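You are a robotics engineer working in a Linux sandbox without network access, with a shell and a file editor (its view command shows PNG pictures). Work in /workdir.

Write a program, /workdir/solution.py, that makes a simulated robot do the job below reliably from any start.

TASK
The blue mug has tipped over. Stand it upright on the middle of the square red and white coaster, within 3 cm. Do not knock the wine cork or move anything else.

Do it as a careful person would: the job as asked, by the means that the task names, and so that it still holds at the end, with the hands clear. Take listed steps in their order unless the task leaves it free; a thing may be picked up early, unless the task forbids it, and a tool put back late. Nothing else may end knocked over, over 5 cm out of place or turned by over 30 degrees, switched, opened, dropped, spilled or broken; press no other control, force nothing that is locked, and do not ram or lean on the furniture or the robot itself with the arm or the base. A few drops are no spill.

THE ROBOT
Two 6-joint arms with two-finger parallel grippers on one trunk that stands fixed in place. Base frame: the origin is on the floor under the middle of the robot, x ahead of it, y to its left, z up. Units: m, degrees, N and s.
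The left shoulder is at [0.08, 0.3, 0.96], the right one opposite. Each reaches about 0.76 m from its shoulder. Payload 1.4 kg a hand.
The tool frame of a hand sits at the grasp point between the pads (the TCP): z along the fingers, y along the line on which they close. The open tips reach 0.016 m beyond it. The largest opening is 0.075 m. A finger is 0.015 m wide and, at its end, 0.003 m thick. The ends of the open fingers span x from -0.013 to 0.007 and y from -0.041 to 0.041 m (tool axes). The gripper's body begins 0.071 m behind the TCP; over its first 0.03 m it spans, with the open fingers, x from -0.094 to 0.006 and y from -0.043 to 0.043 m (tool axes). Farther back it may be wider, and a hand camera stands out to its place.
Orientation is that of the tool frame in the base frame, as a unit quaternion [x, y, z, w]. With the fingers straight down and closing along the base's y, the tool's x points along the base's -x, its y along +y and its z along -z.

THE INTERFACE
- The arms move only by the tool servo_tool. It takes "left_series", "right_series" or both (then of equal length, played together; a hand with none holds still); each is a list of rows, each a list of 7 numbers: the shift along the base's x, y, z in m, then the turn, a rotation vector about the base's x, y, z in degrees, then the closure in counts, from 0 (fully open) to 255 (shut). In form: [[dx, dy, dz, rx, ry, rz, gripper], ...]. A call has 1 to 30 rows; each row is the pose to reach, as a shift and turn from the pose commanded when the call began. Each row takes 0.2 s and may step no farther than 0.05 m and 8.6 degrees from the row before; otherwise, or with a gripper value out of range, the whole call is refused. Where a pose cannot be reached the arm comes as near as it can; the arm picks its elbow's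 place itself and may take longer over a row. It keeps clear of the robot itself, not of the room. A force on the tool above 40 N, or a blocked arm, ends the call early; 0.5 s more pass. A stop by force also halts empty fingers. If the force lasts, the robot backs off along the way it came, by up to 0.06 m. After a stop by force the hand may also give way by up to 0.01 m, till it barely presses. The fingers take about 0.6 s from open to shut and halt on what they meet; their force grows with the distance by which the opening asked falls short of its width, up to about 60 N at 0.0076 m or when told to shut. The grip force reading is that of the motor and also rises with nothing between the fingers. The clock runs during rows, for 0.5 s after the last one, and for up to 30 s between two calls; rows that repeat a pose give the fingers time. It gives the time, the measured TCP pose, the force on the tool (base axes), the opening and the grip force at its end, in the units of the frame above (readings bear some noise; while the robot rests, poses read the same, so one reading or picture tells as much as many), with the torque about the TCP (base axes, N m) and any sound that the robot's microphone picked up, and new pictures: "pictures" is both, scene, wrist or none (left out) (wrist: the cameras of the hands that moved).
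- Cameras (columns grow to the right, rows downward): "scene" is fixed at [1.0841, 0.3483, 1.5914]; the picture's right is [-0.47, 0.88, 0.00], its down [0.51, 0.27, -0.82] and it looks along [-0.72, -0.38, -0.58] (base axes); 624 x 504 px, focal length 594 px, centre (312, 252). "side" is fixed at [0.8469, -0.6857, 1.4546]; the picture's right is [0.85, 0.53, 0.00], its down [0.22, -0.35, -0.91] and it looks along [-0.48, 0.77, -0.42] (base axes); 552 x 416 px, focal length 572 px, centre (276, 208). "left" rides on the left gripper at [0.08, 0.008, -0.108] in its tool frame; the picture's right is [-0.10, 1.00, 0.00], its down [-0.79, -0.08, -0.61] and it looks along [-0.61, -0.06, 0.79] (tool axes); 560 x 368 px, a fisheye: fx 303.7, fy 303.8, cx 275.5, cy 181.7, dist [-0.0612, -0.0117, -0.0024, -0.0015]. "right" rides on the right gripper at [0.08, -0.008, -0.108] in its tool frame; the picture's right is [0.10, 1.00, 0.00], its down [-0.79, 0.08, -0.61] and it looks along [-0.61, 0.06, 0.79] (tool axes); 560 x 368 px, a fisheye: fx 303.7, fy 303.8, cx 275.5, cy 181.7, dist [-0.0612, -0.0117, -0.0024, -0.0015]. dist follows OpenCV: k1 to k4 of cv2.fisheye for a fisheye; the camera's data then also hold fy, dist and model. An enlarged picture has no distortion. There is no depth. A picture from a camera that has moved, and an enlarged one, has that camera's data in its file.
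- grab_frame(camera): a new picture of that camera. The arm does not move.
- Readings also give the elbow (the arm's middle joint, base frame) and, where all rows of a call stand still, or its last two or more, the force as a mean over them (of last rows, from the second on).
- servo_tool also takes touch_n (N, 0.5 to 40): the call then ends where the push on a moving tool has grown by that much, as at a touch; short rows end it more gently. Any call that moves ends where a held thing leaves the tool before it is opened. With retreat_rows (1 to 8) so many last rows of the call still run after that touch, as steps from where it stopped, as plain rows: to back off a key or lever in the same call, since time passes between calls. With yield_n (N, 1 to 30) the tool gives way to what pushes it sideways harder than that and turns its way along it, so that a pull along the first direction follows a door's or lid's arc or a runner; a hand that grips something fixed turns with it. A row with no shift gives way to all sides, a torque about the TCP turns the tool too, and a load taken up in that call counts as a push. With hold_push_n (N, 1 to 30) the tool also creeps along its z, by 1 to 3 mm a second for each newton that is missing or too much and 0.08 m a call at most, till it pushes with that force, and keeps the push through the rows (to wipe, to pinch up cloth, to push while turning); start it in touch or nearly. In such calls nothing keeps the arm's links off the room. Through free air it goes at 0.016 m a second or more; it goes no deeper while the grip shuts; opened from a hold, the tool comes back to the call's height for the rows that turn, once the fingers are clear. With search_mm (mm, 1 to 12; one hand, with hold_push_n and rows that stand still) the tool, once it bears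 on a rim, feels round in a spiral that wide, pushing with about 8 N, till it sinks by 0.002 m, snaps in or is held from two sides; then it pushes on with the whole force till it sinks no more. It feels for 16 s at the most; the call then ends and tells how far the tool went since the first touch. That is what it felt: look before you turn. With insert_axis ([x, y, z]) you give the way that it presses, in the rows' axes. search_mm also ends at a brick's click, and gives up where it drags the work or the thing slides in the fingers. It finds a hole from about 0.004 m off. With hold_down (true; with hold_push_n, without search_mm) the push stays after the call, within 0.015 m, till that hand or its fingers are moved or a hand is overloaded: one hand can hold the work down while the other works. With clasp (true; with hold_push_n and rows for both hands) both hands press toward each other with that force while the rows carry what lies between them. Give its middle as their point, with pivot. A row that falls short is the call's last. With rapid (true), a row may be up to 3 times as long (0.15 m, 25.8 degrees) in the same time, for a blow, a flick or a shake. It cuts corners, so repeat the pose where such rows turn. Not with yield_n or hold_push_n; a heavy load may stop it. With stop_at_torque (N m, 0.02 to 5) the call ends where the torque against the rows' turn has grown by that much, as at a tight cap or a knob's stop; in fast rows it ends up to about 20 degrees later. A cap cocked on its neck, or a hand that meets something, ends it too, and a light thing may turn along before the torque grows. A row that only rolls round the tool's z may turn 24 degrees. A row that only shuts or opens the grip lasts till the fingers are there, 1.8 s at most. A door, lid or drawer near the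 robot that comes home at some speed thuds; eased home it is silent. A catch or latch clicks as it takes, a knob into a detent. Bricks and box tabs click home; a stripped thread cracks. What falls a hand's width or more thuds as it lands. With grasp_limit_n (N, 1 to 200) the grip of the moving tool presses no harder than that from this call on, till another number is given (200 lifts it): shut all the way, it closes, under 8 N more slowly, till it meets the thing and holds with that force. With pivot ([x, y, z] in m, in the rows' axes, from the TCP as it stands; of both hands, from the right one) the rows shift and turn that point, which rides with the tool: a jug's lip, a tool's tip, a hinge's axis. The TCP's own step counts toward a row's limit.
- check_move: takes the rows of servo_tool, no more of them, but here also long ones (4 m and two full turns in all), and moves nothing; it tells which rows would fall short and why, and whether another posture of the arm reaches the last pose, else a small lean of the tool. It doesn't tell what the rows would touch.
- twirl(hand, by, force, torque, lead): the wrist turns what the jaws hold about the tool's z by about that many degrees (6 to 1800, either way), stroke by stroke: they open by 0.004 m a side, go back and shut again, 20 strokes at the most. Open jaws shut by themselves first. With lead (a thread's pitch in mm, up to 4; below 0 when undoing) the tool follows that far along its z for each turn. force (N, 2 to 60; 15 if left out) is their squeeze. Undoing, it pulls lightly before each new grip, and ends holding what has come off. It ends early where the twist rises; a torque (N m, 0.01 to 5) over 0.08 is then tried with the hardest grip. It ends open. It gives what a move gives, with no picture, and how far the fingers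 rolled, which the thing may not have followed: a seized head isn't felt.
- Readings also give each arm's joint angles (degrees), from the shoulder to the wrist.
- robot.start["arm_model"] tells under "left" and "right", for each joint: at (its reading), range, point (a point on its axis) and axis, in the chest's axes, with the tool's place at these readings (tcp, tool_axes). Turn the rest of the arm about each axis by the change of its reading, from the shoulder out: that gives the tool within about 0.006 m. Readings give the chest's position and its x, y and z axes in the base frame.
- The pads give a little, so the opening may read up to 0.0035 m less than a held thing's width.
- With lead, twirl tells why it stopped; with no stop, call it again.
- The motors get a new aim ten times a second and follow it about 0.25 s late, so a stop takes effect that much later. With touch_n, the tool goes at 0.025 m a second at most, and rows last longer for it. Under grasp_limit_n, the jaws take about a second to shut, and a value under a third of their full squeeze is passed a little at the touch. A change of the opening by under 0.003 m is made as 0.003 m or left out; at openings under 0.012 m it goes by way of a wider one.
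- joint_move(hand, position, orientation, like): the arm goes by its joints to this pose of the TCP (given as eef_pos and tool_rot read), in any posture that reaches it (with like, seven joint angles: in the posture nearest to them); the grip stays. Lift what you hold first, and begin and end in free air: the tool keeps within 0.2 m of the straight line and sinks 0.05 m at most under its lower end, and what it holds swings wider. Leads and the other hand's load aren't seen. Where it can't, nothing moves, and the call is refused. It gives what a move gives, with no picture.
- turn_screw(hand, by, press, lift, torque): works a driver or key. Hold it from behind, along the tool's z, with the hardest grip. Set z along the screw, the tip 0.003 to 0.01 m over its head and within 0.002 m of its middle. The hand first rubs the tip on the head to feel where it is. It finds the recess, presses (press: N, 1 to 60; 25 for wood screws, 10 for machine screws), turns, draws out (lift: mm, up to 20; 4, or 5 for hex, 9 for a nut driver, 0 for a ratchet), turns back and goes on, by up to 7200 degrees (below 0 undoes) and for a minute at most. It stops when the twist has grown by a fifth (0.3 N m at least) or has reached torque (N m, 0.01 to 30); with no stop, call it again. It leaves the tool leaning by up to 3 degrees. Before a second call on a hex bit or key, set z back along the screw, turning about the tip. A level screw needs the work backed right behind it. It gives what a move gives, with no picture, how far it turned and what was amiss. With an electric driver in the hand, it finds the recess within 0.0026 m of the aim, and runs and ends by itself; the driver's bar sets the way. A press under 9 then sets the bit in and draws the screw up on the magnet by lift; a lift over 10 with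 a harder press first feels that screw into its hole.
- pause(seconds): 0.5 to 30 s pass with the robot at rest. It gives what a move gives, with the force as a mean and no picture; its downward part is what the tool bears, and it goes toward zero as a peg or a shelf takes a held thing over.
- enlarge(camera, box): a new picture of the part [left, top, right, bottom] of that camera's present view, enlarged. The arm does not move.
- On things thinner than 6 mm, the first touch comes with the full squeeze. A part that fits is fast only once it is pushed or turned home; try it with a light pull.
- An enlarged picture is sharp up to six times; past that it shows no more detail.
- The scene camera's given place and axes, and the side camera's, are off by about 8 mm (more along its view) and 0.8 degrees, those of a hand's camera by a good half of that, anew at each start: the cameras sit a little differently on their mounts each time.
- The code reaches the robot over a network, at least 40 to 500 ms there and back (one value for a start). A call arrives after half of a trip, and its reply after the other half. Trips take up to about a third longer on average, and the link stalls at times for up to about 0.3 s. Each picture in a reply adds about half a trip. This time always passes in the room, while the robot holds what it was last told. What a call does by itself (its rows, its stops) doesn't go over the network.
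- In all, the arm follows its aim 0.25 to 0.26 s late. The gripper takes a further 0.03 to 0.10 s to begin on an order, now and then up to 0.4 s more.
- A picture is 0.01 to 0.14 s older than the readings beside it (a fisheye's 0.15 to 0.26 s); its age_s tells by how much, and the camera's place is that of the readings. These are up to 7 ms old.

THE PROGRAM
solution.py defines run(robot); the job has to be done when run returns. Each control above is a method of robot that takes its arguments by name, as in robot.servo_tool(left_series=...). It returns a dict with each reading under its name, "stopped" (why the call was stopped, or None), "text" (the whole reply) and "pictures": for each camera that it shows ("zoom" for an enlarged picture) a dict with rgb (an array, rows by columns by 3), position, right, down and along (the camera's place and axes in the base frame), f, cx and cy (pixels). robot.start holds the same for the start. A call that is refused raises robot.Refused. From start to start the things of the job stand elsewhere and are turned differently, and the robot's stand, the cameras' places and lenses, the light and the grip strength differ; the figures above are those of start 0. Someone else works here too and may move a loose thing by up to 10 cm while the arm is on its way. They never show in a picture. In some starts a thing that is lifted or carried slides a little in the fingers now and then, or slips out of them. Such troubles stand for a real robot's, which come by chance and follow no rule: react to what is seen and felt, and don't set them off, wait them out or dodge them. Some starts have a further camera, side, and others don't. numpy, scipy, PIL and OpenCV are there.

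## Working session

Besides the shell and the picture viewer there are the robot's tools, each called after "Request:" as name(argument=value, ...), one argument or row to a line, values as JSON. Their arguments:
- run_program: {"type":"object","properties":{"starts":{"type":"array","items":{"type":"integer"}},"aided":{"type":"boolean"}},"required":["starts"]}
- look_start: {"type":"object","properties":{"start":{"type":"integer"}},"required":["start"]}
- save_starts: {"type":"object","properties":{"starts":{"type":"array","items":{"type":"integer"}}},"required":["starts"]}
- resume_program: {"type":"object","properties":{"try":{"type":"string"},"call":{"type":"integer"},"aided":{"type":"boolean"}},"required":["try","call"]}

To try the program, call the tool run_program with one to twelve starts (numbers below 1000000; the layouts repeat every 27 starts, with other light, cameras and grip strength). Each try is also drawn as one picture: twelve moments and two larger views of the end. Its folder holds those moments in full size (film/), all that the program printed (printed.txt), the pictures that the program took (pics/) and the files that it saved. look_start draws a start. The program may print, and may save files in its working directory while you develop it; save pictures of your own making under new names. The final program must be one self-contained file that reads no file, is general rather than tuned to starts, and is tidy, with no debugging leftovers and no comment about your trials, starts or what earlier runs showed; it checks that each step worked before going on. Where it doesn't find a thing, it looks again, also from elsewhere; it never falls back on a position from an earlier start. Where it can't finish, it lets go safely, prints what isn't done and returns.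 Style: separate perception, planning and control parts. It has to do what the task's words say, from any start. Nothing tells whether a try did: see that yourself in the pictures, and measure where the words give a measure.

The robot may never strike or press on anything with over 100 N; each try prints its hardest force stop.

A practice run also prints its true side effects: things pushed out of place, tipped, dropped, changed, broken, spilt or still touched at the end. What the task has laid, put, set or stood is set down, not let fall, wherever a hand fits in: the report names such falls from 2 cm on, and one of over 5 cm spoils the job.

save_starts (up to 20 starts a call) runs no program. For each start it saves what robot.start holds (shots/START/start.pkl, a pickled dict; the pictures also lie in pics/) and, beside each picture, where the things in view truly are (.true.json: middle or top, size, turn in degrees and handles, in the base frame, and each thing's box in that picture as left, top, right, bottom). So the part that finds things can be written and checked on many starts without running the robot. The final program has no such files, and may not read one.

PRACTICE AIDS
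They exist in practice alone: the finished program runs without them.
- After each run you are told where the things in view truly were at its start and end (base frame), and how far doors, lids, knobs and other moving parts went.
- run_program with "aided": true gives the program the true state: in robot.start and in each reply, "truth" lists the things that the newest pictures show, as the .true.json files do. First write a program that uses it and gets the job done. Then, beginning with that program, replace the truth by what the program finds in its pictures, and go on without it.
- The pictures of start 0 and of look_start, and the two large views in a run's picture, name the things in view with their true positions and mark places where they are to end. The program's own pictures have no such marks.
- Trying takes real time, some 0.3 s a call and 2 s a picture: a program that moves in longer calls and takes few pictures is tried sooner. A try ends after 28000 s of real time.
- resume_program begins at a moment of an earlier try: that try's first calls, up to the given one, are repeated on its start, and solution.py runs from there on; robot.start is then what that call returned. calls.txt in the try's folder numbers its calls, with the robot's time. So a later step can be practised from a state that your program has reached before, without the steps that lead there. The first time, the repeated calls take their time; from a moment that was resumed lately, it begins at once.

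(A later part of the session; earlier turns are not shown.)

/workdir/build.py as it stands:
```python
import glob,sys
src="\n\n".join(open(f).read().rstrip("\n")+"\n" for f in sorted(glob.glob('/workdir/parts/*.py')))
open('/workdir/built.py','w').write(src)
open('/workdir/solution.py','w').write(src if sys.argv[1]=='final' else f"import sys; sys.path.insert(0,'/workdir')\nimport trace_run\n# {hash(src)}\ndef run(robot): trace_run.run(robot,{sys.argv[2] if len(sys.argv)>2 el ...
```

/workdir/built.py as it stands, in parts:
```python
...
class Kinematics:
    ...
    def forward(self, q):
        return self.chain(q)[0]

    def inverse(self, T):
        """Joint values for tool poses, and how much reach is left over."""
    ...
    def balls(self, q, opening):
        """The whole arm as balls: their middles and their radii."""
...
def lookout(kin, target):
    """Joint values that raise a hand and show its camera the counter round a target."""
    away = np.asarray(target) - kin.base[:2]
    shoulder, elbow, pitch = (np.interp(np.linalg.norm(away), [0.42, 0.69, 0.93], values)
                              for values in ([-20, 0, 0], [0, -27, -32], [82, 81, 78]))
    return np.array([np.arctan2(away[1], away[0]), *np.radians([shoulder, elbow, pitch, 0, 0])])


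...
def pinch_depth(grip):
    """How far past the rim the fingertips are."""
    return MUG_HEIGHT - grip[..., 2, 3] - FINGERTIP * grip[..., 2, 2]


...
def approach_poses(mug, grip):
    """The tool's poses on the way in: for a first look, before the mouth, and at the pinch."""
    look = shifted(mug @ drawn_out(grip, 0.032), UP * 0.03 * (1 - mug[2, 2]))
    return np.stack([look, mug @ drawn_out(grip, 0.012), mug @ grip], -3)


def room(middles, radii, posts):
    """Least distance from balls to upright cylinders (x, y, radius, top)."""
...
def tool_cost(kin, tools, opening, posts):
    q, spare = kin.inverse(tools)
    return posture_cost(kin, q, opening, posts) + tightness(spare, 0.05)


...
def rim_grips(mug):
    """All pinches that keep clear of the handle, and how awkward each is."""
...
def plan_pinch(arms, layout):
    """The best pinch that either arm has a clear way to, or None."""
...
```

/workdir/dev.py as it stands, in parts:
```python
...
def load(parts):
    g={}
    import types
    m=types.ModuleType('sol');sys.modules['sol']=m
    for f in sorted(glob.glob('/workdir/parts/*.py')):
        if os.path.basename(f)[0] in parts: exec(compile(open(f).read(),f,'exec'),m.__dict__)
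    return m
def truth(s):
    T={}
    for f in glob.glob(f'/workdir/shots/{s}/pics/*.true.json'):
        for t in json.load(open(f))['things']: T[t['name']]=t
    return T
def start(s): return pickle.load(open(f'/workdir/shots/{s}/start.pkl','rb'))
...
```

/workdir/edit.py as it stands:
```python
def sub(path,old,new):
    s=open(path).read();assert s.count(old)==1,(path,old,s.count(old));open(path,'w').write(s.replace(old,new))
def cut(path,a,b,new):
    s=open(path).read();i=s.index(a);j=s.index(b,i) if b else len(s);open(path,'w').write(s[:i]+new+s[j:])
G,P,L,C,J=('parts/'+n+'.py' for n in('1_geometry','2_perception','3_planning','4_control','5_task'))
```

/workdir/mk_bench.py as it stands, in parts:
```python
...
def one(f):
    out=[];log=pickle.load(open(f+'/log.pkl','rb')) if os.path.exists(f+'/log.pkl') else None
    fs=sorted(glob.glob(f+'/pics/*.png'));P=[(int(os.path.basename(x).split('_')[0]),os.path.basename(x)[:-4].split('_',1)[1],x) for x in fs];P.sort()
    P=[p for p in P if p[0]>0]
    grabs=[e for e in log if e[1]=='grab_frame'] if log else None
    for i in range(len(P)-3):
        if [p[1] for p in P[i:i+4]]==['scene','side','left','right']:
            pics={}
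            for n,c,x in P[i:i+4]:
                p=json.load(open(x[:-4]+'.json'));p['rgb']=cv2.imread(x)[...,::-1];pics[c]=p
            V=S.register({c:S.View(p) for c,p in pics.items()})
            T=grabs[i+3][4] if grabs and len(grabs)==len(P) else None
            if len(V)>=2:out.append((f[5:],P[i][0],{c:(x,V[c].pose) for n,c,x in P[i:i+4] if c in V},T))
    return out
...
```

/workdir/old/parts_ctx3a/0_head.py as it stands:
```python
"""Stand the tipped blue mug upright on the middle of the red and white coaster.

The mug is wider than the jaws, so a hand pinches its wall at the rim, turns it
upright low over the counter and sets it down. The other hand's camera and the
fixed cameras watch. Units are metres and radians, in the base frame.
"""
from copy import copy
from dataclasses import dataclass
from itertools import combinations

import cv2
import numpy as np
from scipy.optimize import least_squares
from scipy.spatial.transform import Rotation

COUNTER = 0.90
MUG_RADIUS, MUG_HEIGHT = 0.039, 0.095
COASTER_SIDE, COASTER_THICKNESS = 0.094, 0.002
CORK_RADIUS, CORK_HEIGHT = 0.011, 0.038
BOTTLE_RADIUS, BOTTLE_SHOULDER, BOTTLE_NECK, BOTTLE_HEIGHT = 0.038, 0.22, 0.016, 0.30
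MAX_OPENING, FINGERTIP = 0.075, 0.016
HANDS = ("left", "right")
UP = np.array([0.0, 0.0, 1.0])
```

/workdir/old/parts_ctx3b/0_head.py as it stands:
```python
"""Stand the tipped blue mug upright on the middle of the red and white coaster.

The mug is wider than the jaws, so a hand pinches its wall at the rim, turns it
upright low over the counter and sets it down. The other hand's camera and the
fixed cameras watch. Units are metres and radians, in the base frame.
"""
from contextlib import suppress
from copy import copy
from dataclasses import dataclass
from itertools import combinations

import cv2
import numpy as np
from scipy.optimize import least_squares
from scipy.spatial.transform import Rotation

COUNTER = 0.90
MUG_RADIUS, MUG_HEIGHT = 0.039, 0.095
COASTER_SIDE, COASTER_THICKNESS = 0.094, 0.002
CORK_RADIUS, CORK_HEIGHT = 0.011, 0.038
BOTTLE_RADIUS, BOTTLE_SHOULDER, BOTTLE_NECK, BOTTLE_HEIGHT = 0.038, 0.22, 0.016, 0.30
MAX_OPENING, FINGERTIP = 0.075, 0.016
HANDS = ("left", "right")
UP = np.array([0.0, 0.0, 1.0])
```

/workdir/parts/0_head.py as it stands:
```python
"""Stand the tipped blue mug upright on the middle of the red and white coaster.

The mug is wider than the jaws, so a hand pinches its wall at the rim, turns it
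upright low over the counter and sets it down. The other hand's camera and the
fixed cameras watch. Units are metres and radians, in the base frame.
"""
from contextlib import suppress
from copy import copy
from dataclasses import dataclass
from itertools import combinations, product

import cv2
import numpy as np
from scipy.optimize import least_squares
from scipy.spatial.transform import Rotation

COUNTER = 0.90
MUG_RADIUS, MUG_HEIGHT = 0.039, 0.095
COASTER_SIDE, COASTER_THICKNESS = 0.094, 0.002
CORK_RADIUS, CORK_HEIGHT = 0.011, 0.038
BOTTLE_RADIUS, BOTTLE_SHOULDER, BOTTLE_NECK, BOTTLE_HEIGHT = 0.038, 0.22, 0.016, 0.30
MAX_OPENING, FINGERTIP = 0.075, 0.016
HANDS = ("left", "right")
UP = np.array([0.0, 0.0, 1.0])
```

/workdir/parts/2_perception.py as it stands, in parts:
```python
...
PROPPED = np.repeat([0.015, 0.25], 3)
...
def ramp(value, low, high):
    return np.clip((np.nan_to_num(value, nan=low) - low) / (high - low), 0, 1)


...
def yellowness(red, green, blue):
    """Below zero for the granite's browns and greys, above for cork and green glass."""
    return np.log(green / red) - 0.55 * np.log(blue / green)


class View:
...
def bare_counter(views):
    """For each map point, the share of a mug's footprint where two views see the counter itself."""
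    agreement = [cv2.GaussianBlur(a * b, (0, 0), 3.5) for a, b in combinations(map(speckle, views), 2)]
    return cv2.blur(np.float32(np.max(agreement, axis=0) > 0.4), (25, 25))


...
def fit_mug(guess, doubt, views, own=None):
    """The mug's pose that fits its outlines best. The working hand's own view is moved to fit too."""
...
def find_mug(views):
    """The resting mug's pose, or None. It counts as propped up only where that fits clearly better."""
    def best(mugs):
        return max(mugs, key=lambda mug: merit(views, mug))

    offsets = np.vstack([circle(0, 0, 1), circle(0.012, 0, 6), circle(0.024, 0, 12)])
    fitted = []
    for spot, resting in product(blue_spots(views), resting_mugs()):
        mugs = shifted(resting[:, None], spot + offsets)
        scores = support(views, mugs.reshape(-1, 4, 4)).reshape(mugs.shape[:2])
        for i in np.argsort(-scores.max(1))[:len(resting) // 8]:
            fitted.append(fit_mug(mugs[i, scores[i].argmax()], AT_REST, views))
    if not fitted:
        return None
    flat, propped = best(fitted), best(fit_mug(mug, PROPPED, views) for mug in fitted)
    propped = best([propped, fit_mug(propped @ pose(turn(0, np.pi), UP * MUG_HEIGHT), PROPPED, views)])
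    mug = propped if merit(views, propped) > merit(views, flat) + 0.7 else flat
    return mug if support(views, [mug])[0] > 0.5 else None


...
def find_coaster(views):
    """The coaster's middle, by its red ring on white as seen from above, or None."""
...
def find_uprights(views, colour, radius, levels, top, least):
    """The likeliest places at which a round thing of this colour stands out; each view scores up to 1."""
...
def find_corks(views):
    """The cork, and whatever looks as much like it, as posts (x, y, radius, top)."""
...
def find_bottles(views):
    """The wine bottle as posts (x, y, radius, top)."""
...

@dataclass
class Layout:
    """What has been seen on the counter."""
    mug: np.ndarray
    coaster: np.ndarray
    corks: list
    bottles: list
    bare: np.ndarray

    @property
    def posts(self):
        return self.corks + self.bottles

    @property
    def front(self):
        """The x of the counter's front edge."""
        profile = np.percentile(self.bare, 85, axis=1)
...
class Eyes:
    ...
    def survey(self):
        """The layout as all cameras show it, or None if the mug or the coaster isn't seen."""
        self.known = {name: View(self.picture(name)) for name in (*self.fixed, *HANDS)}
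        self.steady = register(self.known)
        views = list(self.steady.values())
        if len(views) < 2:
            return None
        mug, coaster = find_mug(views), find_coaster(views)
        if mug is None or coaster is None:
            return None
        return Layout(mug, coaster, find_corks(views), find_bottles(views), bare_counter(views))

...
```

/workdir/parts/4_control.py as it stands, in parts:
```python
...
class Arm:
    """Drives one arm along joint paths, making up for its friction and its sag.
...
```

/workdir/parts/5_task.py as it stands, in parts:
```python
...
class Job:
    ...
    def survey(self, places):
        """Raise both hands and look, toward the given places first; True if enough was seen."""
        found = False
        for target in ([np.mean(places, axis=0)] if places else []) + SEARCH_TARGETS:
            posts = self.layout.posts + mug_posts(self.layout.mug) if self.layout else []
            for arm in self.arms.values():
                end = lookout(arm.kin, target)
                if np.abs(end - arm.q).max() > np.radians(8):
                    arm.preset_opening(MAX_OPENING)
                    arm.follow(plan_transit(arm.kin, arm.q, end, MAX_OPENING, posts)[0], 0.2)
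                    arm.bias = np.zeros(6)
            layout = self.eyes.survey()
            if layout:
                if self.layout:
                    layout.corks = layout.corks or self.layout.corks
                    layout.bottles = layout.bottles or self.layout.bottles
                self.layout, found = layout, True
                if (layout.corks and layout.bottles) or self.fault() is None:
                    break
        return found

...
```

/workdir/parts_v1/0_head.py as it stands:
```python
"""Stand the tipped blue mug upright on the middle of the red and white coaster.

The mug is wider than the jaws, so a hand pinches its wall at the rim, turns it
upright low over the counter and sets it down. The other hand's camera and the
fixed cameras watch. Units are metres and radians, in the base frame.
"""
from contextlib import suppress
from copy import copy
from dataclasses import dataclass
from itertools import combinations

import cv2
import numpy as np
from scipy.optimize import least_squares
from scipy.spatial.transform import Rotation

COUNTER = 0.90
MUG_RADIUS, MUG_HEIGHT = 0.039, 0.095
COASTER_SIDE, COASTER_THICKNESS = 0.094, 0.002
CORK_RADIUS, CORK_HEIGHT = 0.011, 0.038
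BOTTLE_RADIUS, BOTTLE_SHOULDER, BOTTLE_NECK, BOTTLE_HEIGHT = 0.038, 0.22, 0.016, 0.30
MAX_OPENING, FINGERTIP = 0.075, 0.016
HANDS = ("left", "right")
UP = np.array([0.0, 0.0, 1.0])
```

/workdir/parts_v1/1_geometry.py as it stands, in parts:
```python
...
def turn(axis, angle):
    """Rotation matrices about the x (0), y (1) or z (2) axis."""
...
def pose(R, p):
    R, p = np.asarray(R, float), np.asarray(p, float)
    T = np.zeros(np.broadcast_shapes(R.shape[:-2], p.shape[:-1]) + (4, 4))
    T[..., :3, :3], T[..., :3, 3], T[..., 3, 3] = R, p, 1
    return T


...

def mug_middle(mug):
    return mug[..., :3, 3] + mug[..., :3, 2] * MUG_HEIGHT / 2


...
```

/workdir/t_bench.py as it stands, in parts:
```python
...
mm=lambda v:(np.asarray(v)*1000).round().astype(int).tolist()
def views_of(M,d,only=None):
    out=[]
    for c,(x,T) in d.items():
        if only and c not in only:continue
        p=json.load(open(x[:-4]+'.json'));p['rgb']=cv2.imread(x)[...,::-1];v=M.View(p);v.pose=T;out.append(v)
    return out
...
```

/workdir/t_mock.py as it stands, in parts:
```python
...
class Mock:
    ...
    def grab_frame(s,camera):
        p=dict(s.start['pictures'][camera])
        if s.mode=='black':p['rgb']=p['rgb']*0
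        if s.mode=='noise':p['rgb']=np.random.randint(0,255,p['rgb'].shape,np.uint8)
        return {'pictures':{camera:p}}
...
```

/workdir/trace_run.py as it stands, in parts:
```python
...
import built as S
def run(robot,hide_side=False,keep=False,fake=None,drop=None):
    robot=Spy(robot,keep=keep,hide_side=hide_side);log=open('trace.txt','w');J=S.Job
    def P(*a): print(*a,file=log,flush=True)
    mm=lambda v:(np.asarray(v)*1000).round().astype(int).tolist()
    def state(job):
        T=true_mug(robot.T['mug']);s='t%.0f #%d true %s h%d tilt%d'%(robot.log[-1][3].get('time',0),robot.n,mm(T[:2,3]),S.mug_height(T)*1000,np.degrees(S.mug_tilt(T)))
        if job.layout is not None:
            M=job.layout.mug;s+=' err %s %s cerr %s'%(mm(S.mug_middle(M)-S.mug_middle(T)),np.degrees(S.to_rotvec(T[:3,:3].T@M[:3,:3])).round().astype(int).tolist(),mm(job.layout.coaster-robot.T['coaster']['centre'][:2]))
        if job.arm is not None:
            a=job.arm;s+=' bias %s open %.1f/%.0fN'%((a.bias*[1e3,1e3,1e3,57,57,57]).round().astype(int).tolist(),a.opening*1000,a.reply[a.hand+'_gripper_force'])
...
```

```bash
cd /workdir && OMP_NUM_THREADS=1 timeout 3000 python3 t_bench.py scene,left,right | cut -c1-170; echo;OMP_NUM_THREADS=1 timeout 3000 python3 t_bench.py scene,right | grep -v 2819| cut -c1-170
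```

```text
011_start23 189 old-new (28, 4) new ([532, 96, 972], [-0.0, 0.01, 1.0]) 1.43 1.57 vs truth ((27, 4), (1, 0))
014_start54 115 old-new (19, 1) new ([592, -46, 950], [0.02, -0.02, 1.0]) 1.73 1.46 vs truth ((6, 1), (23, 1))
014_start54 125 old-new (31, 1) new ([505, 40, 948], [-0.01, -0.05, 1.0]) 1.01 0.82 vs truth ((36, 0), (36, 1))
014_start54 130 old-new (14, 2) new ([482, 121, 974], [-0.03, -0.03, 1.0]) 1.23 1.60 vs truth ((12, 1), (5, 0))
016_start1018 119 old-new (57, 89) new ([563, -46, 964], [0.08, 0.05, 1.0]) 1.54 1.45 vs truth None
016_start1018 124 old-new (57, 88) new ([561, -48, 969], [0.09, 0.06, 0.99]) 1.54 1.50 vs truth None
016_start1018 129 old-new (19, 90) new ([556, -15, 951], [0.1, -0.01, 0.99]) 1.30 1.16 vs truth None
017_start1024 101 old-new (52, 89) new ([546, -22, 963], [0.08, -0.01, 1.0]) 1.61 1.87 vs truth None
017_start1024 106 old-new (54, 86) new ([546, -22, 973], [0.09, 0.01, 1.0]) 1.57 2.01 vs truth None
017_start1024 111 old-new (57, 89) new ([511, 43, 974], [0.05, 0.01, 1.0]) 1.56 1.93 vs truth None
018_start2711 129 old-new (47, 1) new ([515, -16, 980], [0.01, 0.01, 1.0]) 1.51 1.90 vs truth None
018_start2792 108 old-new (41, 91) new ([452, -61, 973], [0.04, 0.01, 1.0]) 1.51 1.83 vs truth None
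018_start2819 57 old-new (54, 109) new ([575, -166, 952], [0.43, -0.81, 0.4]) 1.27 1.86 vs truth None
018_start2819 104 old-new (44, 98) new ([572, -164, 952], [0.42, -0.82, 0.38]) 1.34 1.68 vs truth None
018_start2819 112 old-new (51, 110) new ([573, -166, 953], [0.43, -0.81, 0.4]) 1.75 2.31 vs truth None
018_start2819 119 old-new (22, 150) new ([579, -166, 951], [0.41, -0.82, 0.39]) 1.02 1.57 vs truth None
018_start2819 126 old-new (53, 108) new ([573, -165, 952], [0.43, -0.82, 0.39]) 1.60 2.35 vs truth None
018_start2819 133 old-new (19, 151) new ([576, -164, 952], [0.44, -0.81, 0.39]) 1.07 1.12 vs truth None
018_start2819 147 old-new (33, 133) new ([610, -150, 936], [-0.01, -1.0, 0.02]) 0.71 0.82 vs truth None
018_start2819 156 old-new (20, 152) new ([577, -167, 952], [0.43, -0.81, 0.39]) 1.02 1.57 vs truth None
018_start2819 166 old-new (22, 25) new ([575, -167, 952], [0.43, -0.81, 0.39]) 1.28 1.60 vs truth None
018_start2819 211 old-new (19, 157) new ([576, -168, 952], [0.42, -0.82, 0.4]) 1.28 2.24 vs truth None
018_start2819 223 old-new (45, 126) new ([577, -168, 952], [0.43, -0.81, 0.39]) 1.07 1.58 vs truth None
018_start2819 265 old-new (20, 149) new ([576, -168, 952], [0.42, -0.82, 0.39]) 1.16 2.27 vs truth None
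018_start2819 276 old-new (47, 47) new ([575, -166, 952], [0.43, -0.81, 0.39]) 1.23 1.63 vs truth None
253

011_start23 169 old-new (999, 999) new None 0.47 0.00 vs truth ((10, 2), (999, 999))
011_start23 174 old-new (999, 999) new None 0.45 0.00 vs truth ((39, 3), (999, 999))
016_start1018 114 old-new (55, 89) new ([567, -44, 956], [0.05, 0.03, 1.0]) 0.98 0.84 vs truth None
016_start1018 119 old-new (52, 89) new ([566, -44, 964], [-0.07, -0.04, -1.0]) 0.97 0.63 vs truth None
016_start1018 124 old-new (2, 176) new ([605, -24, 938], [-0.32, 0.95, 0.02]) 0.97 0.96 vs truth None
016_start1018 134 old-new (5, 169) new ([589, 37, 938], [-0.42, 0.91, 0.0]) 1.01 0.98 vs truth None
017_start1024 106 old-new (12, 7) new ([546, -22, 973], [0.08, 0.01, 1.0]) 0.90 1.28 vs truth None
018_start2711 108 old-new (52, 177) new ([510, 77, 948], [0.01, -0.0, 1.0]) 0.95 0.92 vs truth None
018_start2711 119 old-new (65, 88) new ([507, 78, 975], [0.06, 0.01, 1.0]) 0.80 1.24 vs truth None
018_start2711 134 old-new (24, 0) new ([583, -19, 973], [-0.01, -0.0, 1.0]) 0.90 1.16 vs truth None
253
```

```bash
cd /workdir && python3 - <<'E'
from edit import *
sub(P,'''    propped = best([propped, fit_mug(propped @ pose(turn(0, np.pi), UP * MUG_HEIGHT), PROPPED, views)])
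''','''    for _ in range(2):
        propped = best([propped, fit_mug(propped @ END_OVER_END, PROPPED, views)])
''')
sub(G,'''

def mug_middle(mug):''','''END_OVER_END = pose(turn(0, np.pi), UP * MUG_HEIGHT)


def mug_middle(mug):''')
E
sed -n 88,100p parts/1_geometry.py
python3 build.py final; cat > t_x.py <<'E'
from t_bench import *
S=load('01234')
import t_bench;t_bench.S=S
R=[r for r in pickle.load(open('v/bench.pkl','rb')) if r[0]=='018_start2819' and r[1]>6]
class Rb:start=pickle.load(open(glob.glob('shots/11/start.pkl')[0],'rb'))
arms=[S.Arm(Rb,h) for h in S.HANDS]
for f,n,d,T in R:
    V=views_of(S,d);M=S.find_mug(V);L=S.Layout(M,S.find_coaster(V),S.find_corks(V),S.find_bottles(V),S.bare_counter(V))
    if L.coaster is None:print(n,'no coaster');continue
    p=S.plan_pinch(arms,L)
    print(n,mm(S.mug_middle(M)),M[:3,2].round(2),p and (p.hand,bool(p.reaches_goal),mm((M@p.grip)[:3,3]),'z',(M@p.grip)[:3,2].round(2),'lean',np.degrees(np.arccos(-p.grip[2,2])).round(),'depth',S.pinch_depth(p.grip).round(3)))
E
python3 t_x.py
```

```text
# The mug's frame: origin in the middle of its foot, z toward the mouth, x toward the handle.
MUG_TAPER, FOOT_RADIUS, FOOT_ROUNDING = 0.016, 0.033, 0.0045
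HANDLE_DROOP = np.radians(26)
HANDLE_HALF_WIDTHS = np.array([0.0036, 0.006, 0.0036])
HANDLE_LINE = np.array([[0.040, 0, 0.079], [0.049, 0, 0.083], [0.060, 0, 0.079], [0.069, 0, 0.069],
                        [0.072, 0, 0.056], [0.069, 0, 0.042], [0.062, 0, 0.028], [0.052, 0, 0.019],
                        [0.040, 0, 0.014]])
MUG_BALLS = np.vstack(
    [np.column_stack([circle(radius - 0.002, z, 16), np.full(16, 0.002)])
     for radius, z in ((0.036, 0.002), (0.038, 0.047), (MUG_RADIUS, 0.093))]
    + [np.column_stack([HANDLE_LINE[1:-1], np.full(7, 0.005)])])
END_OVER_END = pose(turn(0, np.pi), UP * MUG_HEIGHT)

57 [576, -166, 952] [ 0.42 -0.82  0.39] ('right', True, [590, -173, 995], 'z', array([ 0.48,  0.85, -0.23]), 'lean', np.float64(55.0), 'depth', np.float64(0.028))
104 [572, -164, 952] [ 0.41 -0.82  0.39] ('right', True, [587, -171, 994], 'z', array([ 0.49,  0.84, -0.22]), 'lean', np.float64(55.0), 'depth', np.float64(0.028))
112 [598, -194, 938] [0.78 0.63 0.01] None
119 [579, -166, 952] [ 0.42 -0.82  0.39] ('right', True, [594, -173, 994], 'z', array([ 0.49,  0.84, -0.22]), 'lean', np.float64(55.0), 'depth', np.float64(0.028))
126 [573, -165, 952] [ 0.42 -0.82  0.39] None
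133 [611, -178, 939] [-0.44 -0.9   0.02] ('right', True, [607, -207, 973], 'z', array([ 0.99,  0.15, -0.01]), 'lean', np.float64(55.0), 'depth', np.float64(0.028))
147 [575, -170, 951] [ 0.42 -0.82  0.38] ('right', True, [588, -180, 994], 'z', array([ 0.41,  0.88, -0.25]), 'lean', np.float64(50.0), 'depth', np.float64(0.028))
156 [577, -167, 952] [ 0.42 -0.82  0.39] ('right', True, [591, -174, 994], 'z', array([ 0.49,  0.84, -0.23]), 'lean', np.float64(55.0), 'depth', np.float64(0.028))
166 [576, -167, 952] [ 0.42 -0.82  0.39] ('right', True, [590, -174, 995], 'z', array([ 0.48,  0.85, -0.23]), 'lean', np.float64(55.0), 'depth', np.float64(0.028))
211 [576, -168, 952] [ 0.42 -0.82  0.39] ('right', True, [591, -175, 994], 'z', array([ 0.49,  0.84, -0.23]), 'lean', np.float64(55.0), 'depth', np.float64(0.028))
223 [577, -168, 952] [ 0.42 -0.82  0.39] ('right', True, [591, -175, 994], 'z', array([ 0.48,  0.85, -0.22]), 'lean', np.float64(55.0), 'depth', np.float64(0.028))
265 [576, -169, 952] [ 0.42 -0.82  0.39] ('right', True, [591, -176, 994], 'z', array([ 0.49,  0.84, -0.22]), 'lean', np.float64(55.0), 'depth', np.float64(0.028))
276 [575, -166, 952] [ 0.42 -0.82  0.39] ('right', True, [588, -176, 995], 'z', array([ 0.41,  0.88, -0.25]), 'lean', np.float64(50.0), 'depth', np.float64(0.028))
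```

```bash
cd /workdir && python3 - <<'E'
import cv2,numpy as np,pickle
R=pickle.load(open('v/bench.pkl','rb'))
r=[r for r in R if r[0]=='018_start2819'][1]
ims=[cv2.resize(cv2.imread(x),(900,600)) for x,_ in r[2].values()]
cv2.imwrite('v/a.png',np.vstack([np.hstack(ims[:2]),np.hstack(ims[2:])]))
from dev import *
for s in (0,5,11,20):
    T=truth(s);print(s)
    for n,t in T.items():print('   ',n,t['centre'],t.get('size'),t.get('foot_top_z'))
E
```

```text
0
    mug [0.618, -0.093, 0.931] [0.116, 0.078, 0.095] [0.869, 0.992]
    coaster [0.473, 0.121, 0.901] [0.094, 0.094, 0.002] [0.9, 0.902]
    wine cork [0.588, 0.265, 0.919] [0.022, 0.022, 0.038] [0.9, 0.938]
    lemon [0.562, -0.31, 0.95] [0.084, 0.058, 0.057] [0.922, 0.979]
    wooden board [0.57, -0.37, 0.911] [0.34, 0.22, 0.022] [0.9, 0.922]
    lime [0.577, -0.45, 0.945] [0.059, 0.048, 0.046] [0.922, 0.968]
    serving drawer [0.626, -0.185, 0.761] None None
    bar drawer [0.626, 0.5, 0.762] None None
    wooden spoon [0.702, 0.35, 0.908] [0.299, 0.048, 0.016] [0.9, 0.916]
5
    mug [0.568, -0.093, 0.931] [0.116, 0.078, 0.095] [0.869, 0.992]
    coaster [0.418, 0.226, 0.901] [0.094, 0.094, 0.002] [0.9, 0.902]
    wine cork [0.509, 0.426, 0.919] [0.022, 0.022, 0.038] [0.9, 0.938]
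    lemon [0.512, -0.31, 0.95] [0.084, 0.058, 0.057] [0.922, 0.979]
    wooden board [0.52, -0.37, 0.911] [0.34, 0.22, 0.022] [0.9, 0.922]
    lime [0.527, -0.45, 0.945] [0.059, 0.048, 0.046] [0.922, 0.968]
    serving drawer [0.576, -0.185, 0.761] None None
    wooden spoon [0.652, 0.35, 0.908] [0.299, 0.048, 0.016] [0.9, 0.916]
    bar drawer [0.576, 0.5, 0.762] None None
11
    mug [0.56, -0.087, 0.931] [0.116, 0.078, 0.095] [0.868, 0.994]
    coaster [0.538, -0.011, 0.901] [0.094, 0.094, 0.002] [0.9, 0.903]
    wine cork [0.546, 0.297, 0.919] [0.022, 0.022, 0.038] [0.9, 0.938]
    lemon [0.512, -0.31, 0.95] [0.084, 0.058, 0.057] [0.922, 0.979]
    wooden board [0.52, -0.37, 0.911] [0.34, 0.22, 0.022] [0.9, 0.922]
    lime [0.527, -0.45, 0.945] [0.059, 0.048, 0.046] [0.922, 0.968]
    serving drawer [0.576, -0.185, 0.761] None None
    wooden spoon [0.652, 0.35, 0.908] [0.299, 0.048, 0.016] [0.9, 0.916]
    bar drawer [0.576, 0.5, 0.762] None None
20
    mug [0.618, -0.143, 0.931] [0.116, 0.078, 0.095] [0.869, 0.992]
    coaster [0.564, 0.029, 0.901] [0.094, 0.094, 0.002] [0.9, 0.902]
    wine cork [0.643, 0.169, 0.919] [0.022, 0.022, 0.038] [0.9, 0.938]
    lemon [0.562, -0.36, 0.95] [0.084, 0.058, 0.057] [0.922, 0.979]
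    wooden board [0.57, -0.42, 0.911] [0.34, 0.22, 0.022] [0.9, 0.922]
    lime [0.577, -0.5, 0.945] [0.059, 0.048, 0.046] [0.922, 0.968]
    serving drawer [0.626, -0.236, 0.761] None None
    bar drawer [0.626, 0.45, 0.762] None None
    wooden spoon [0.702, 0.3, 0.908] [0.299, 0.048, 0.016] [0.9, 0.916]
```

View /workdir/v/a.png

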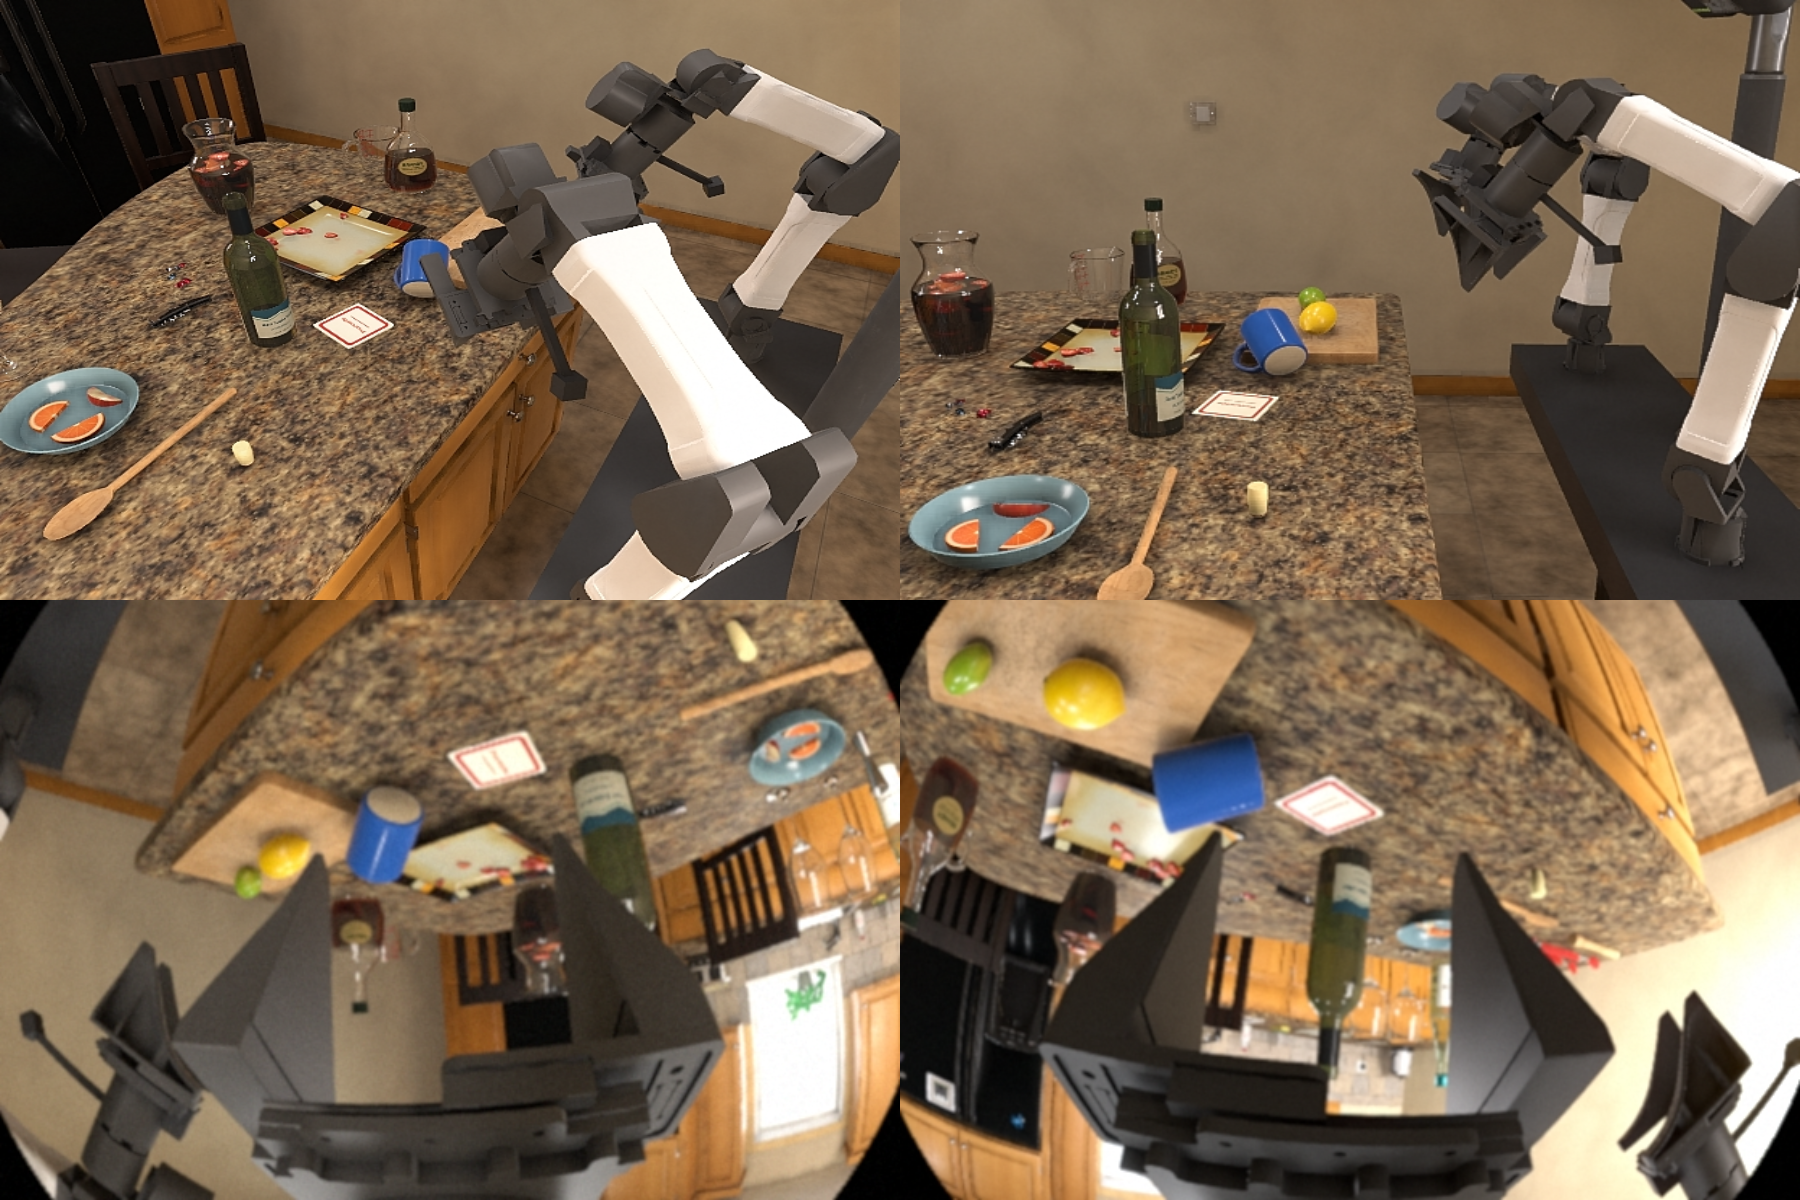

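```bash
cd /workdir && python3 - <<'E'
from edit import *
sub(P,'''@dataclass
class Layout:''','''def find_lemons(views):
    """The lemon on the board as posts (x, y, radius, top)."""
    def yellow(red, green, blue):
        return ramp(yellowness(red, green, blue), 0.25, 0.5) * ramp(green, 0.6, 0.9)

    places = find_uprights(views, yellow, 0.8 * LEMON_RADIUS, (0.04, 0.05, 0.06), LEMON_TOP, 0.9)
    return [(x, y, LEMON_RADIUS, COUNTER + LEMON_TOP) for x, y in places]


@dataclass
class Layout:''')
sub('parts/0_head.py','MAX_OPENING, FING','LEMON_RADIUS, LEMON_TOP = 0.04, 0.08\nMAX_OPENING, FING')
E
cat > t_x.py <<'E'
from t_bench import *
def job(r):
    f,n,d,T=r;out=[]
    for only in(None,('scene','left','right')):
        V=views_of(S,d,only);L=S.find_lemons(V);t=np.array(T['lemon']['centre'][:2]) if T and 'lemon' in T else None
        out.append([mm(np.array(l[:2])-(t if t is not None else 0)) for l in L])
    return f,n,list(d),out
if __name__=='__main__':
    R=[r for r in pickle.load(open('v/bench.pkl','rb')) if r[3] and 'lemon' in r[3]]
    with Pool(2) as p:
        for r in p.map(job,R,4):print(*r)
E
OMP_NUM_THREADS=1 python3 t_x.py | cut -c1-150 | sed "s/'scene', //; s/'//g"
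```

```text
011_start23 6 [side, left, right] [[[-4, -2]], [[-4, -2]]]
011_start23 70 [side, left, right] [[[-4, -2]], [[-4, -2]]]
011_start23 84 [side, left] [[[-8, -10]], [[-4, -10]]]
011_start23 89 [side, left] [[[-4, -2]], [[-4, -2]]]
011_start23 95 [side, left] [[[-4, -6]], [[0, -6]]]
011_start23 102 [side, left] [[[0, -6]], [[0, -6]]]
011_start23 107 [side, left] [[[-4, -6]], [[-4, -6]]]
011_start23 114 [side, left] [[[0, -6]], [[0, -6]]]
011_start23 125 [side, left, right] [[[-4, -2]], [[-4, -2]]]
011_start23 139 [side, left] [[[-4, -6]], [[4, -2]]]
011_start23 145 [side, left] [[[-4, -6]], [[4, -2]]]
011_start23 151 [side, left] [[], []]
011_start23 157 [side, left] [[], []]
011_start23 162 [side, left] [[], []]
011_start23 169 [side, left] [[[4, -2]], [[4, -2]]]
011_start23 174 [side, left] [[[8, 2]], [[8, 2]]]
011_start23 179 [side, left] [[[-8, -10]], [[-4, -6]]]
011_start23 184 [side, left] [[[-8, -14]], []]
011_start23 189 [side, left, right] [[[-8, -6]], [[-8, -6]]]
011_start23 196 [side, left] [[[-12, -10]], [[-12, -10]]]
011_start23 205 [side, left, right] [[[-4, -2]], [[-4, -2]]]
011_start24 6 [side, left, right] [[[-2, 4]], [[-2, 4]]]
011_start24 113 [side, left, right] [[[-2, 4]], [[-2, 4]]]
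011_start25 6 [side, left, right] [[[2, -2]], [[-2, -2]]]
011_start25 88 [side, left, right] [[[-2, 2]], [[-6, 2]]]
011_start26 6 [side, left, right] [[[-2, -2]], [[-2, -2]]]
011_start26 99 [side, left, right] [[[-6, -2]], [[-2, -2]]]
011_start26 147 [side, left, right] [[[-2, -2]], [[-2, -6]]]
011_start26 207 [side, left, right] [[[-2, -2]], [[-2, -6]]]
011_start28 6 [side, left, right] [[[2, 0], [22, -132]], [[-6, 4], [26, -132]]]
011_start28 93 [side, left, right] [[[-6, 4], [22, -132]], [[-6, 4], [22, -132]]]
011_start28 145 [side, left, right] [[[2, 0], [22, -136]], [[-2, 0], [22, -140]]]
011_start30 6 [side, left, right] [[[-2, 2]], [[-2, 2]]]
011_start30 88 [side, left, right] [[[-2, 2]], [[-2, 2]]]
011_start30 204 [side, left, right] [[[-2, 2]], [[-2, 2]]]
011_start32 6 [side, left, right] [[[4, -2]], [[0, -2]]]
011_start32 90 [side, left, right] [[[4, -2]], [[4, -2]]]
011_start33 6 [side, left, right] [[[0, 2]], [[0, 2]]]
011_start33 92 [side, left, right] [[[0, 2]], [[0, 2]]]
011_start33 152 [side, left, right] [[[0, 2]], [[0, 2]]]
011_start34 6 [side, left, right] [[[2, -6]], [[2, -6]]]
011_start34 97 [side, left, right] [[[2, -6]], [[2, -6]]]
011_start35 6 [side, left, right] [[[2, 2]], [[2, 2]]]
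011_start35 97 [side, left, right] [[[6, 2]], [[6, 2]]]
011_start36 6 [side, left, right] [[[-2, -4]], [[-2, -4]]]
011_start36 102 [side, left, right] [[[-2, 0]], [[-2, 0]]]
011_start37 6 [side, left, right] [[[0, -8]], [[0, -8]]]
011_start37 89 [side, left, right] [[[0, -8]], [[0, -8]]]
013_start43 6 [side, left, right] [[[-2, 2]], [[-10, 10]]]
013_start43 18 [side, left, right] [[[-6, 2]], [[-10, 10]]]
013_start43 118 [side, left, right] [[[-2, 2]], [[-10, 14]]]
013_start44 6 [side, left, right] [[[2, -2]], [[2, -2]]]
013_start44 117 [side, left, right] [[[2, 2]], [[2, 2]]]
013_start45 6 [side, left, right] [[[6, -4]], [[10, -4]]]
013_start45 97 [side, left, right] [[[14, -4]], [[14, -4]]]
013_start46 6 [side, left, right] [[[-6, -4]], [[-6, -4]]]
013_start46 18 [side, left, right] [[[-6, -4]], [[-6, -4]]]
013_start46 143 [side, left, right] [[[-6, -4]], [[-6, -4]]]
013_start47 6 [side, left, right] [[[2, 12]], [[2, 12]]]
013_start47 18 [side, left, right] [[[2, 12]], [[2, 12]]]
013_start47 112 [side, left, right] [[[2, 8]], [[2, 8]]]
013_start48 6 [side, left, right] [[[-6, 0]], [[-6, 0]]]
013_start48 93 [side, left, right] [[[-6, 0]], [[-6, 0]]]
013_start49 6 [side, left, right] [[[-2, 0], [18, -136]], [[-2, 0]]]
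013_start49 18 [side, left, right] [[[-6, 0], [18, -132]], [[-6, 0], [18, -132]]]
013_start49 93 [side, left, right] [[[-10, -4], [18, -136]], [[-2, 0], [18, -136]]]
013_start50 6 [side, left, right] [[[-4, 6]], [[-4, 6]]]
013_start50 18 [side, left, right] [[[-4, 6]], [[-8, 6]]]
013_start50 114 [side, left, right] [[[-4, 6]], [[-4, 6]]]
014_start51 6 [side, left, right] [[[-2, -4]], [[-6, -4]]]
014_start51 80 [side, left, right] [[[-2, -4]], [[-6, -4]]]
014_start51 144 [side, left, right] [[[-2, -4]], [[-6, -4]]]
014_start52 6 [side, left, right] [[[-2, -2]], [[-2, -2]]]
014_start52 67 [side, left, right] [[[2, -2]], [[2, -2]]]
014_start52 157 [side, left, right] [[[2, -2]], [[2, -2]]]
014_start53 6 [side, left, right] [[[-6, -2]], [[-2, -2]]]
014_start53 82 [side, left, right] [[[-6, -2]], [[-2, -2]]]
014_start53 122 [side, left, right] [[[-2, -2]], [[-2, -2]]]
014_start53 186 [side, left, right] [[[-2, -2]], [[-2, -2]]]
014_start54 6 [side, left, right] [[[-6, 10]], [[-6, 10]]]
014_start54 68 [side, left, right] [[[-6, 10]], [[-6, 10]]]
014_start54 82 [side, left, right] [[[-2, 6]], []]
014_start54 87 [side, left] [[[2, -2]], []]
014_start54 93 [side, left] [[[2, 2]], []]
014_start54 99 [side, left] [[[2, -2]], []]
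014_start54 105 [side, left] [[[2, -2]], []]
014_start54 110 [side, left, right] [[[-2, 6]], []]
014_start54 115 [side, left] [[[-2, -10]], []]
014_start54 120 [side, left, right] [[[-10, 2]], [[-10, 26]]]
014_start54 125 [side, left] [[[-2, 14]], [[-6, 22]]]
014_start54 130 [side, left] [[[2, 6]], [[-2, 14]]]
014_start54 135 [side, left] [[[2, 10]], [[-2, 14]]]
014_start54 143 [side, left, right] [[[-6, 10]], [[-6, 10]]]
014_start55 6 [side, left, right] [[[-6, 12]], [[-2, 12]]]
014_start55 70 [side, left, right] [[[-6, 12]], [[-2, 12]]]
014_start55 96 [side, left, right] [[[-6, 12]], [[-2, 12]]]
014_start55 155 [side, left, right] [[[-6, 12]], [[-6, 12]]]
014_start56 6 [side, left, right] [[[6, -8]], [[2, -8]]]
014_start56 68 [side, left, right] [[[6, -8]], [[2, -8]]]
014_start56 159 [side, left, right] [[[6, -8]], [[6, -8]]]
014_start58 6 [side, left, right] [[[-4, -6]], [[-4, -6]]]
014_start58 70 [side, left, right] [[[-4, -6]], [[-4, -6]]]
014_start58 125 [side, left, right] [[[-4, -6]], [[-4, -6]]]
014_start59 6 [side, left, right] [[[-4, -2]], [[-4, -2]]]
014_start59 78 [side, left, right] [[[0, -2]], [[0, -2]]]
014_start59 146 [side, left, right] [[[-4, -2]], [[-4, -2]]]
014_start60 6 [side, left, right] [[[0, -2]], [[0, -2]]]
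014_start60 81 [side, left, right] [[[0, -2]], [[0, -2]]]
014_start60 137 [side, left, right] [[[0, -2]], [[0, -2]]]
```

```bash
cd /workdir && python3 - <<'E'
from edit import *
sub(P,'''def find_lemons(views):
    """The lemon on the board as posts (x, y, radius, top)."""
    def yellow(red''','''def find_fruit(views):
    """The lemon and the lime on the board as posts (x, y, radius, top)."""
    def citrus(red''')
sub(P,'''views, yellow, 0.8 * LEMON_RADIUS, (0.04, 0.05, 0.06), LEMON_TOP, 0.9)
    return [(x, y, LEMON_RADIUS, COUNTER + LEMON_TOP)''','''views, citrus, 0.8 * FRUIT_RADIUS, (0.04, 0.05, 0.06), FRUIT_TOP, 0.9)
    return [(x, y, FRUIT_RADIUS, COUNTER + FRUIT_TOP)''')
sub('parts/0_head.py','LEMON_RADIUS, LEMON_TOP','FRUIT_RADIUS, FRUIT_TOP')
sub(P,'''    bottles: list
''','''    bottles: list
    fruit: list
''')
sub(P,'self.corks + self.bottles','self.corks + self.bottles + self.fruit')
sub(P,'''        return Layout(mug, coaster, find_corks(views), find_bottles(views), bare_counter(views))''','''        return Layout(mug, coaster, find_corks(views), find_bottles(views), find_fruit(views),
                      bare_counter(views))''')
sub(J,'''                    layout.bottles = layout.bottles or self.layout.bottles
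''','''                    layout.bottles = layout.bottles or self.layout.bottles
                    layout.fruit = layout.fruit or self.layout.fruit
''')
E
python3 build.py final; cat > t_x.py <<'E'
from t_bench import *
S=load('01234')
R=[r for r in pickle.load(open('v/bench.pkl','rb')) if r[0]=='018_start2819' and r[1] in(57,126,211)]
class Rb:start=pickle.load(open(glob.glob('shots/11/start.pkl')[0],'rb'))
arms=[S.Arm(Rb,h) for h in S.HANDS]
for f,n,d,T in R:
    V=views_of(S,d);M=S.find_mug(V);L=S.Layout(M,S.find_coaster(V),S.find_corks(V),S.find_bottles(V),S.find_fruit(V),S.bare_counter(V))
    for a in arms:
        q=S.lookout(a.kin,(.57,-.05));T=a.kin.forward(q);a.reply=dict(a.reply,**{a.hand+'_eef_pos':T[:3,3],a.hand+'_tool_rot':S.Rotation.from_matrix(T[:3,:3]).as_quat()})
    p=S.plan_pinch(arms,L)
    print(n,np.round(L.posts,3).tolist());print(mm(S.mug_middle(M)),M[:3,2].round(2),p and (p.hand,bool(p.reaches_goal),mm((M@p.grip)[:3,3]),'z',(M@p.grip)[:3,2].round(2),'lean',np.degrees(np.arccos(-p.grip[2,2])).round(),'depth',S.pinch_depth(p.grip).round(3)))
    g,aw=S.rim_grips(M);ap=S.approach_poses(M,g)
    for a in arms:
        c=S.tool_cost(a.kin,ap,S.ENTRY_OPENING,L.posts).max(-1)+aw;i=np.argsort(c)[:5];print('  ',a.hand,c[i].round(1),[(mm(g[k][:3,3]),int(np.degrees(np.arccos(-g[k][2,2]))),mm(S.room(*a.kin.balls(a.kin.inverse(ap[k])[0],.048),L.fruit))) for k in i[:3]])
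E
python3 t_x.py
```

```text
57 [[0.548, 0.3, 0.011, 0.938], [0.708, 0.072, 0.038, 1.12], [0.708, 0.072, 0.016, 1.2], [0.512, -0.308, 0.04, 0.98]]
[576, -166, 952] [ 0.42 -0.82  0.39] ('right', True, [607, -171, 987], 'z', array([ 0.53,  0.6 , -0.6 ]), 'lean', np.float64(60.0), 'depth', np.float64(0.024))
   left [21399.3 21736.4 21775.5 22149.  22444.7] [([9, 34, 82], 65, [147, 132, 124]), ([17, 31, 82], 65, [159, 144, 135]), ([1, -35, 82], 65, [140, 124, 112])]
   right [1.9 2.  2.1 2.7 3. ] [([-12, 33, 77], 50, [48, 28, 33]), ([0, 35, 79], 59, [59, 38, 42]), ([0, 35, 76], 54, [60, 39, 43])]
126 [[0.548, 0.3, 0.011, 0.938], [0.704, 0.072, 0.038, 1.12], [0.704, 0.072, 0.016, 1.2], [0.508, -0.304, 0.04, 0.98]]
[573, -165, 952] [ 0.42 -0.82  0.39] None
   left [21112.5 21483.4 21487.9 21895.3 22106. ] [([14, -32, 82], 65, [142, 127, 119]), ([-22, 27, 82], 65, [135, 119, 107]), ([5, -35, 82], 65, [154, 139, 130])]
   right [   4.2  545.2  919.6 1385.9 1411.7] [([14, -32, 82], 65, [72, 53, 53]), ([14, -33, 79], 59, [65, 53, 53]), ([14, -32, 76], 54, [52, 47, 53])]
211 [[0.552, 0.3, 0.011, 0.938], [0.708, 0.072, 0.038, 1.12], [0.708, 0.072, 0.016, 1.2], [0.512, -0.308, 0.04, 0.98]]
[576, -168, 952] [ 0.42 -0.82  0.39] ('right', True, [608, -173, 987], 'z', array([ 0.54,  0.6 , -0.59]), 'lean', np.float64(60.0), 'depth', np.float64(0.024))
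   left [21480.7 21856.  21875.2 22282.2 22511.6] [([9, 34, 82], 65, [146, 132, 124]), ([17, 31, 82], 65, [158, 143, 135]), ([1, -35, 82], 65, [140, 123, 112])]
   right [1.9 2.  2.  2.9 3. ] [([-12, 33, 77], 50, [48, 28, 32]), ([0, 35, 76], 54, [59, 39, 42]), ([0, 35, 79], 59, [59, 37, 41])]
```

```bash
cd /workdir && python3 - <<'E'
from edit import *
sub('trace_run.py','def run(robot,hide_side=False,keep=False,fake=None,drop=None):\n','''def run(robot,hide_side=False,keep=False,fake=None,drop=None,resumed=False):
    if resumed:
        print(list(robot.start));st=dict(start(11),**robot.start);st['pictures']={};st['truth']=[]
        for c in('scene','side','left','right'):
            g=robot.grab_frame(camera=c);st['pictures'][c]=g['pictures'][c];st['truth']+=g.get('truth',[])
        robot.start=st
''')
E
python3 build.py trace resumed=True; cat tr.sh
```

```text
#!/bin/bash
# compact trace: tr.sh run start
sed -E 's/ cerr \[[^]]*\]//; s/t0 //; s/, /,/g; s/ views//; s/np.float64//g; s/true //; s/ room / r/; s/ depth / d/; s/ open / o/; s/ bias / b/; s/ err / e/' runs/$1_start$2/trace.txt | grep -v -E '^(carry|set_down|reach True|pick_up True|convey True)' 
```

Request:
resume_program(
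  try="018_start2819",
  call=48,
  aided=true,
)

```text
start 2819: the program ran to its end; ended at 372 s after 240 calls; force stops 0; side effects: coaster was pushed out of place; picture: runs/025_start2819/film.png
truly, at the start (base frame, m): mug middle [0.56, -0.087, 0.931], turned -11.0 degrees; coaster middle [0.538, -0.011, 0.901], turned 16.0 degrees; wine cork middle [0.546, 0.297, 0.919], turned 15.0 degrees; lemon middle [0.512, -0.31, 0.95], turned -112.0 degrees; wooden board middle [0.52, -0.37, 0.911], turned -90.0 degrees; lime middle [0.527, -0.45, 0.945], turned -62.0 degrees; serving drawer middle [0.576, -0.185, 0.761], slid to 0.0 (shut 0.0, open 0.4); wooden spoon middle [0.652, 0.35, 0.908], turned 92.0 degrees; bar drawer middle [0.576, 0.5, 0.762], slid to 0.0 (shut 0.0, open 0.4)
truly, at the end (base frame, m): mug middle [0.622, -0.004, 0.949], turned 3.0 degrees; coaster middle [0.61, -0.015, 0.901], turned -16.0 degrees; wine cork middle [0.546, 0.297, 0.919], turned 15.0 degrees; lemon middle [0.512, -0.31, 0.95], turned -112.0 degrees; wooden board middle [0.52, -0.37, 0.911], turned -90.0 degrees; lime middle [0.527, -0.45, 0.945], turned -62.0 degrees; red wine bottle middle [0.704, 0.07, 1.049], turned -102.0 degrees
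truly, parts that move: serving drawer slides from 0 (shut) to 400 (open) mm: 0 at the start, 0 to 0 on the way, 0 at the end; bar drawer slides from 0 (shut) to 400 (open) mm: 0 at the start, 0 to 0 on the way, 0 at the end; corkscrew worm turns from 0 (shut) to 90 (open) degrees: -0 at the start, -0 to -0 on the way, -0 at the end; corkscrew lever turns from 0 (shut) to 130 (open) degrees: 0 at the start, 0 to 0 on the way, 0 at the end
['stopped', 'text', 'time', 'left_eef_pos', 'left_tool_rot', 'left_contact_force', 'left_moment', 'left_opening', 'left_gripper_force', 'left_joint angles', 'left_elbow', 'right_eef_pos', 'right_tool_rot', 'right_contact_force', 'right_moment', 'right_opening', 'right_gripper_force', 'right_joint angles', 'right_elbow', "left joints allow a turn about the tool's z of", 'chest position', 'chest axes', 'truth', 'pictures', 'arm_model']
   pick_up failed t0 #35 true [597, -112] h0 tilt61
   !! MOVED mug [0.62, -0.168, 0.942] -8.0 68 -> [0.626, -0.169, 0.939] -14.0 68 call 70 tcp [0.2509, 0.1623, 1.141]
The mug stands on the middle of the coaster.
RESULT axis [-7, 10] worst 16 tilt 0 surveys 6
```

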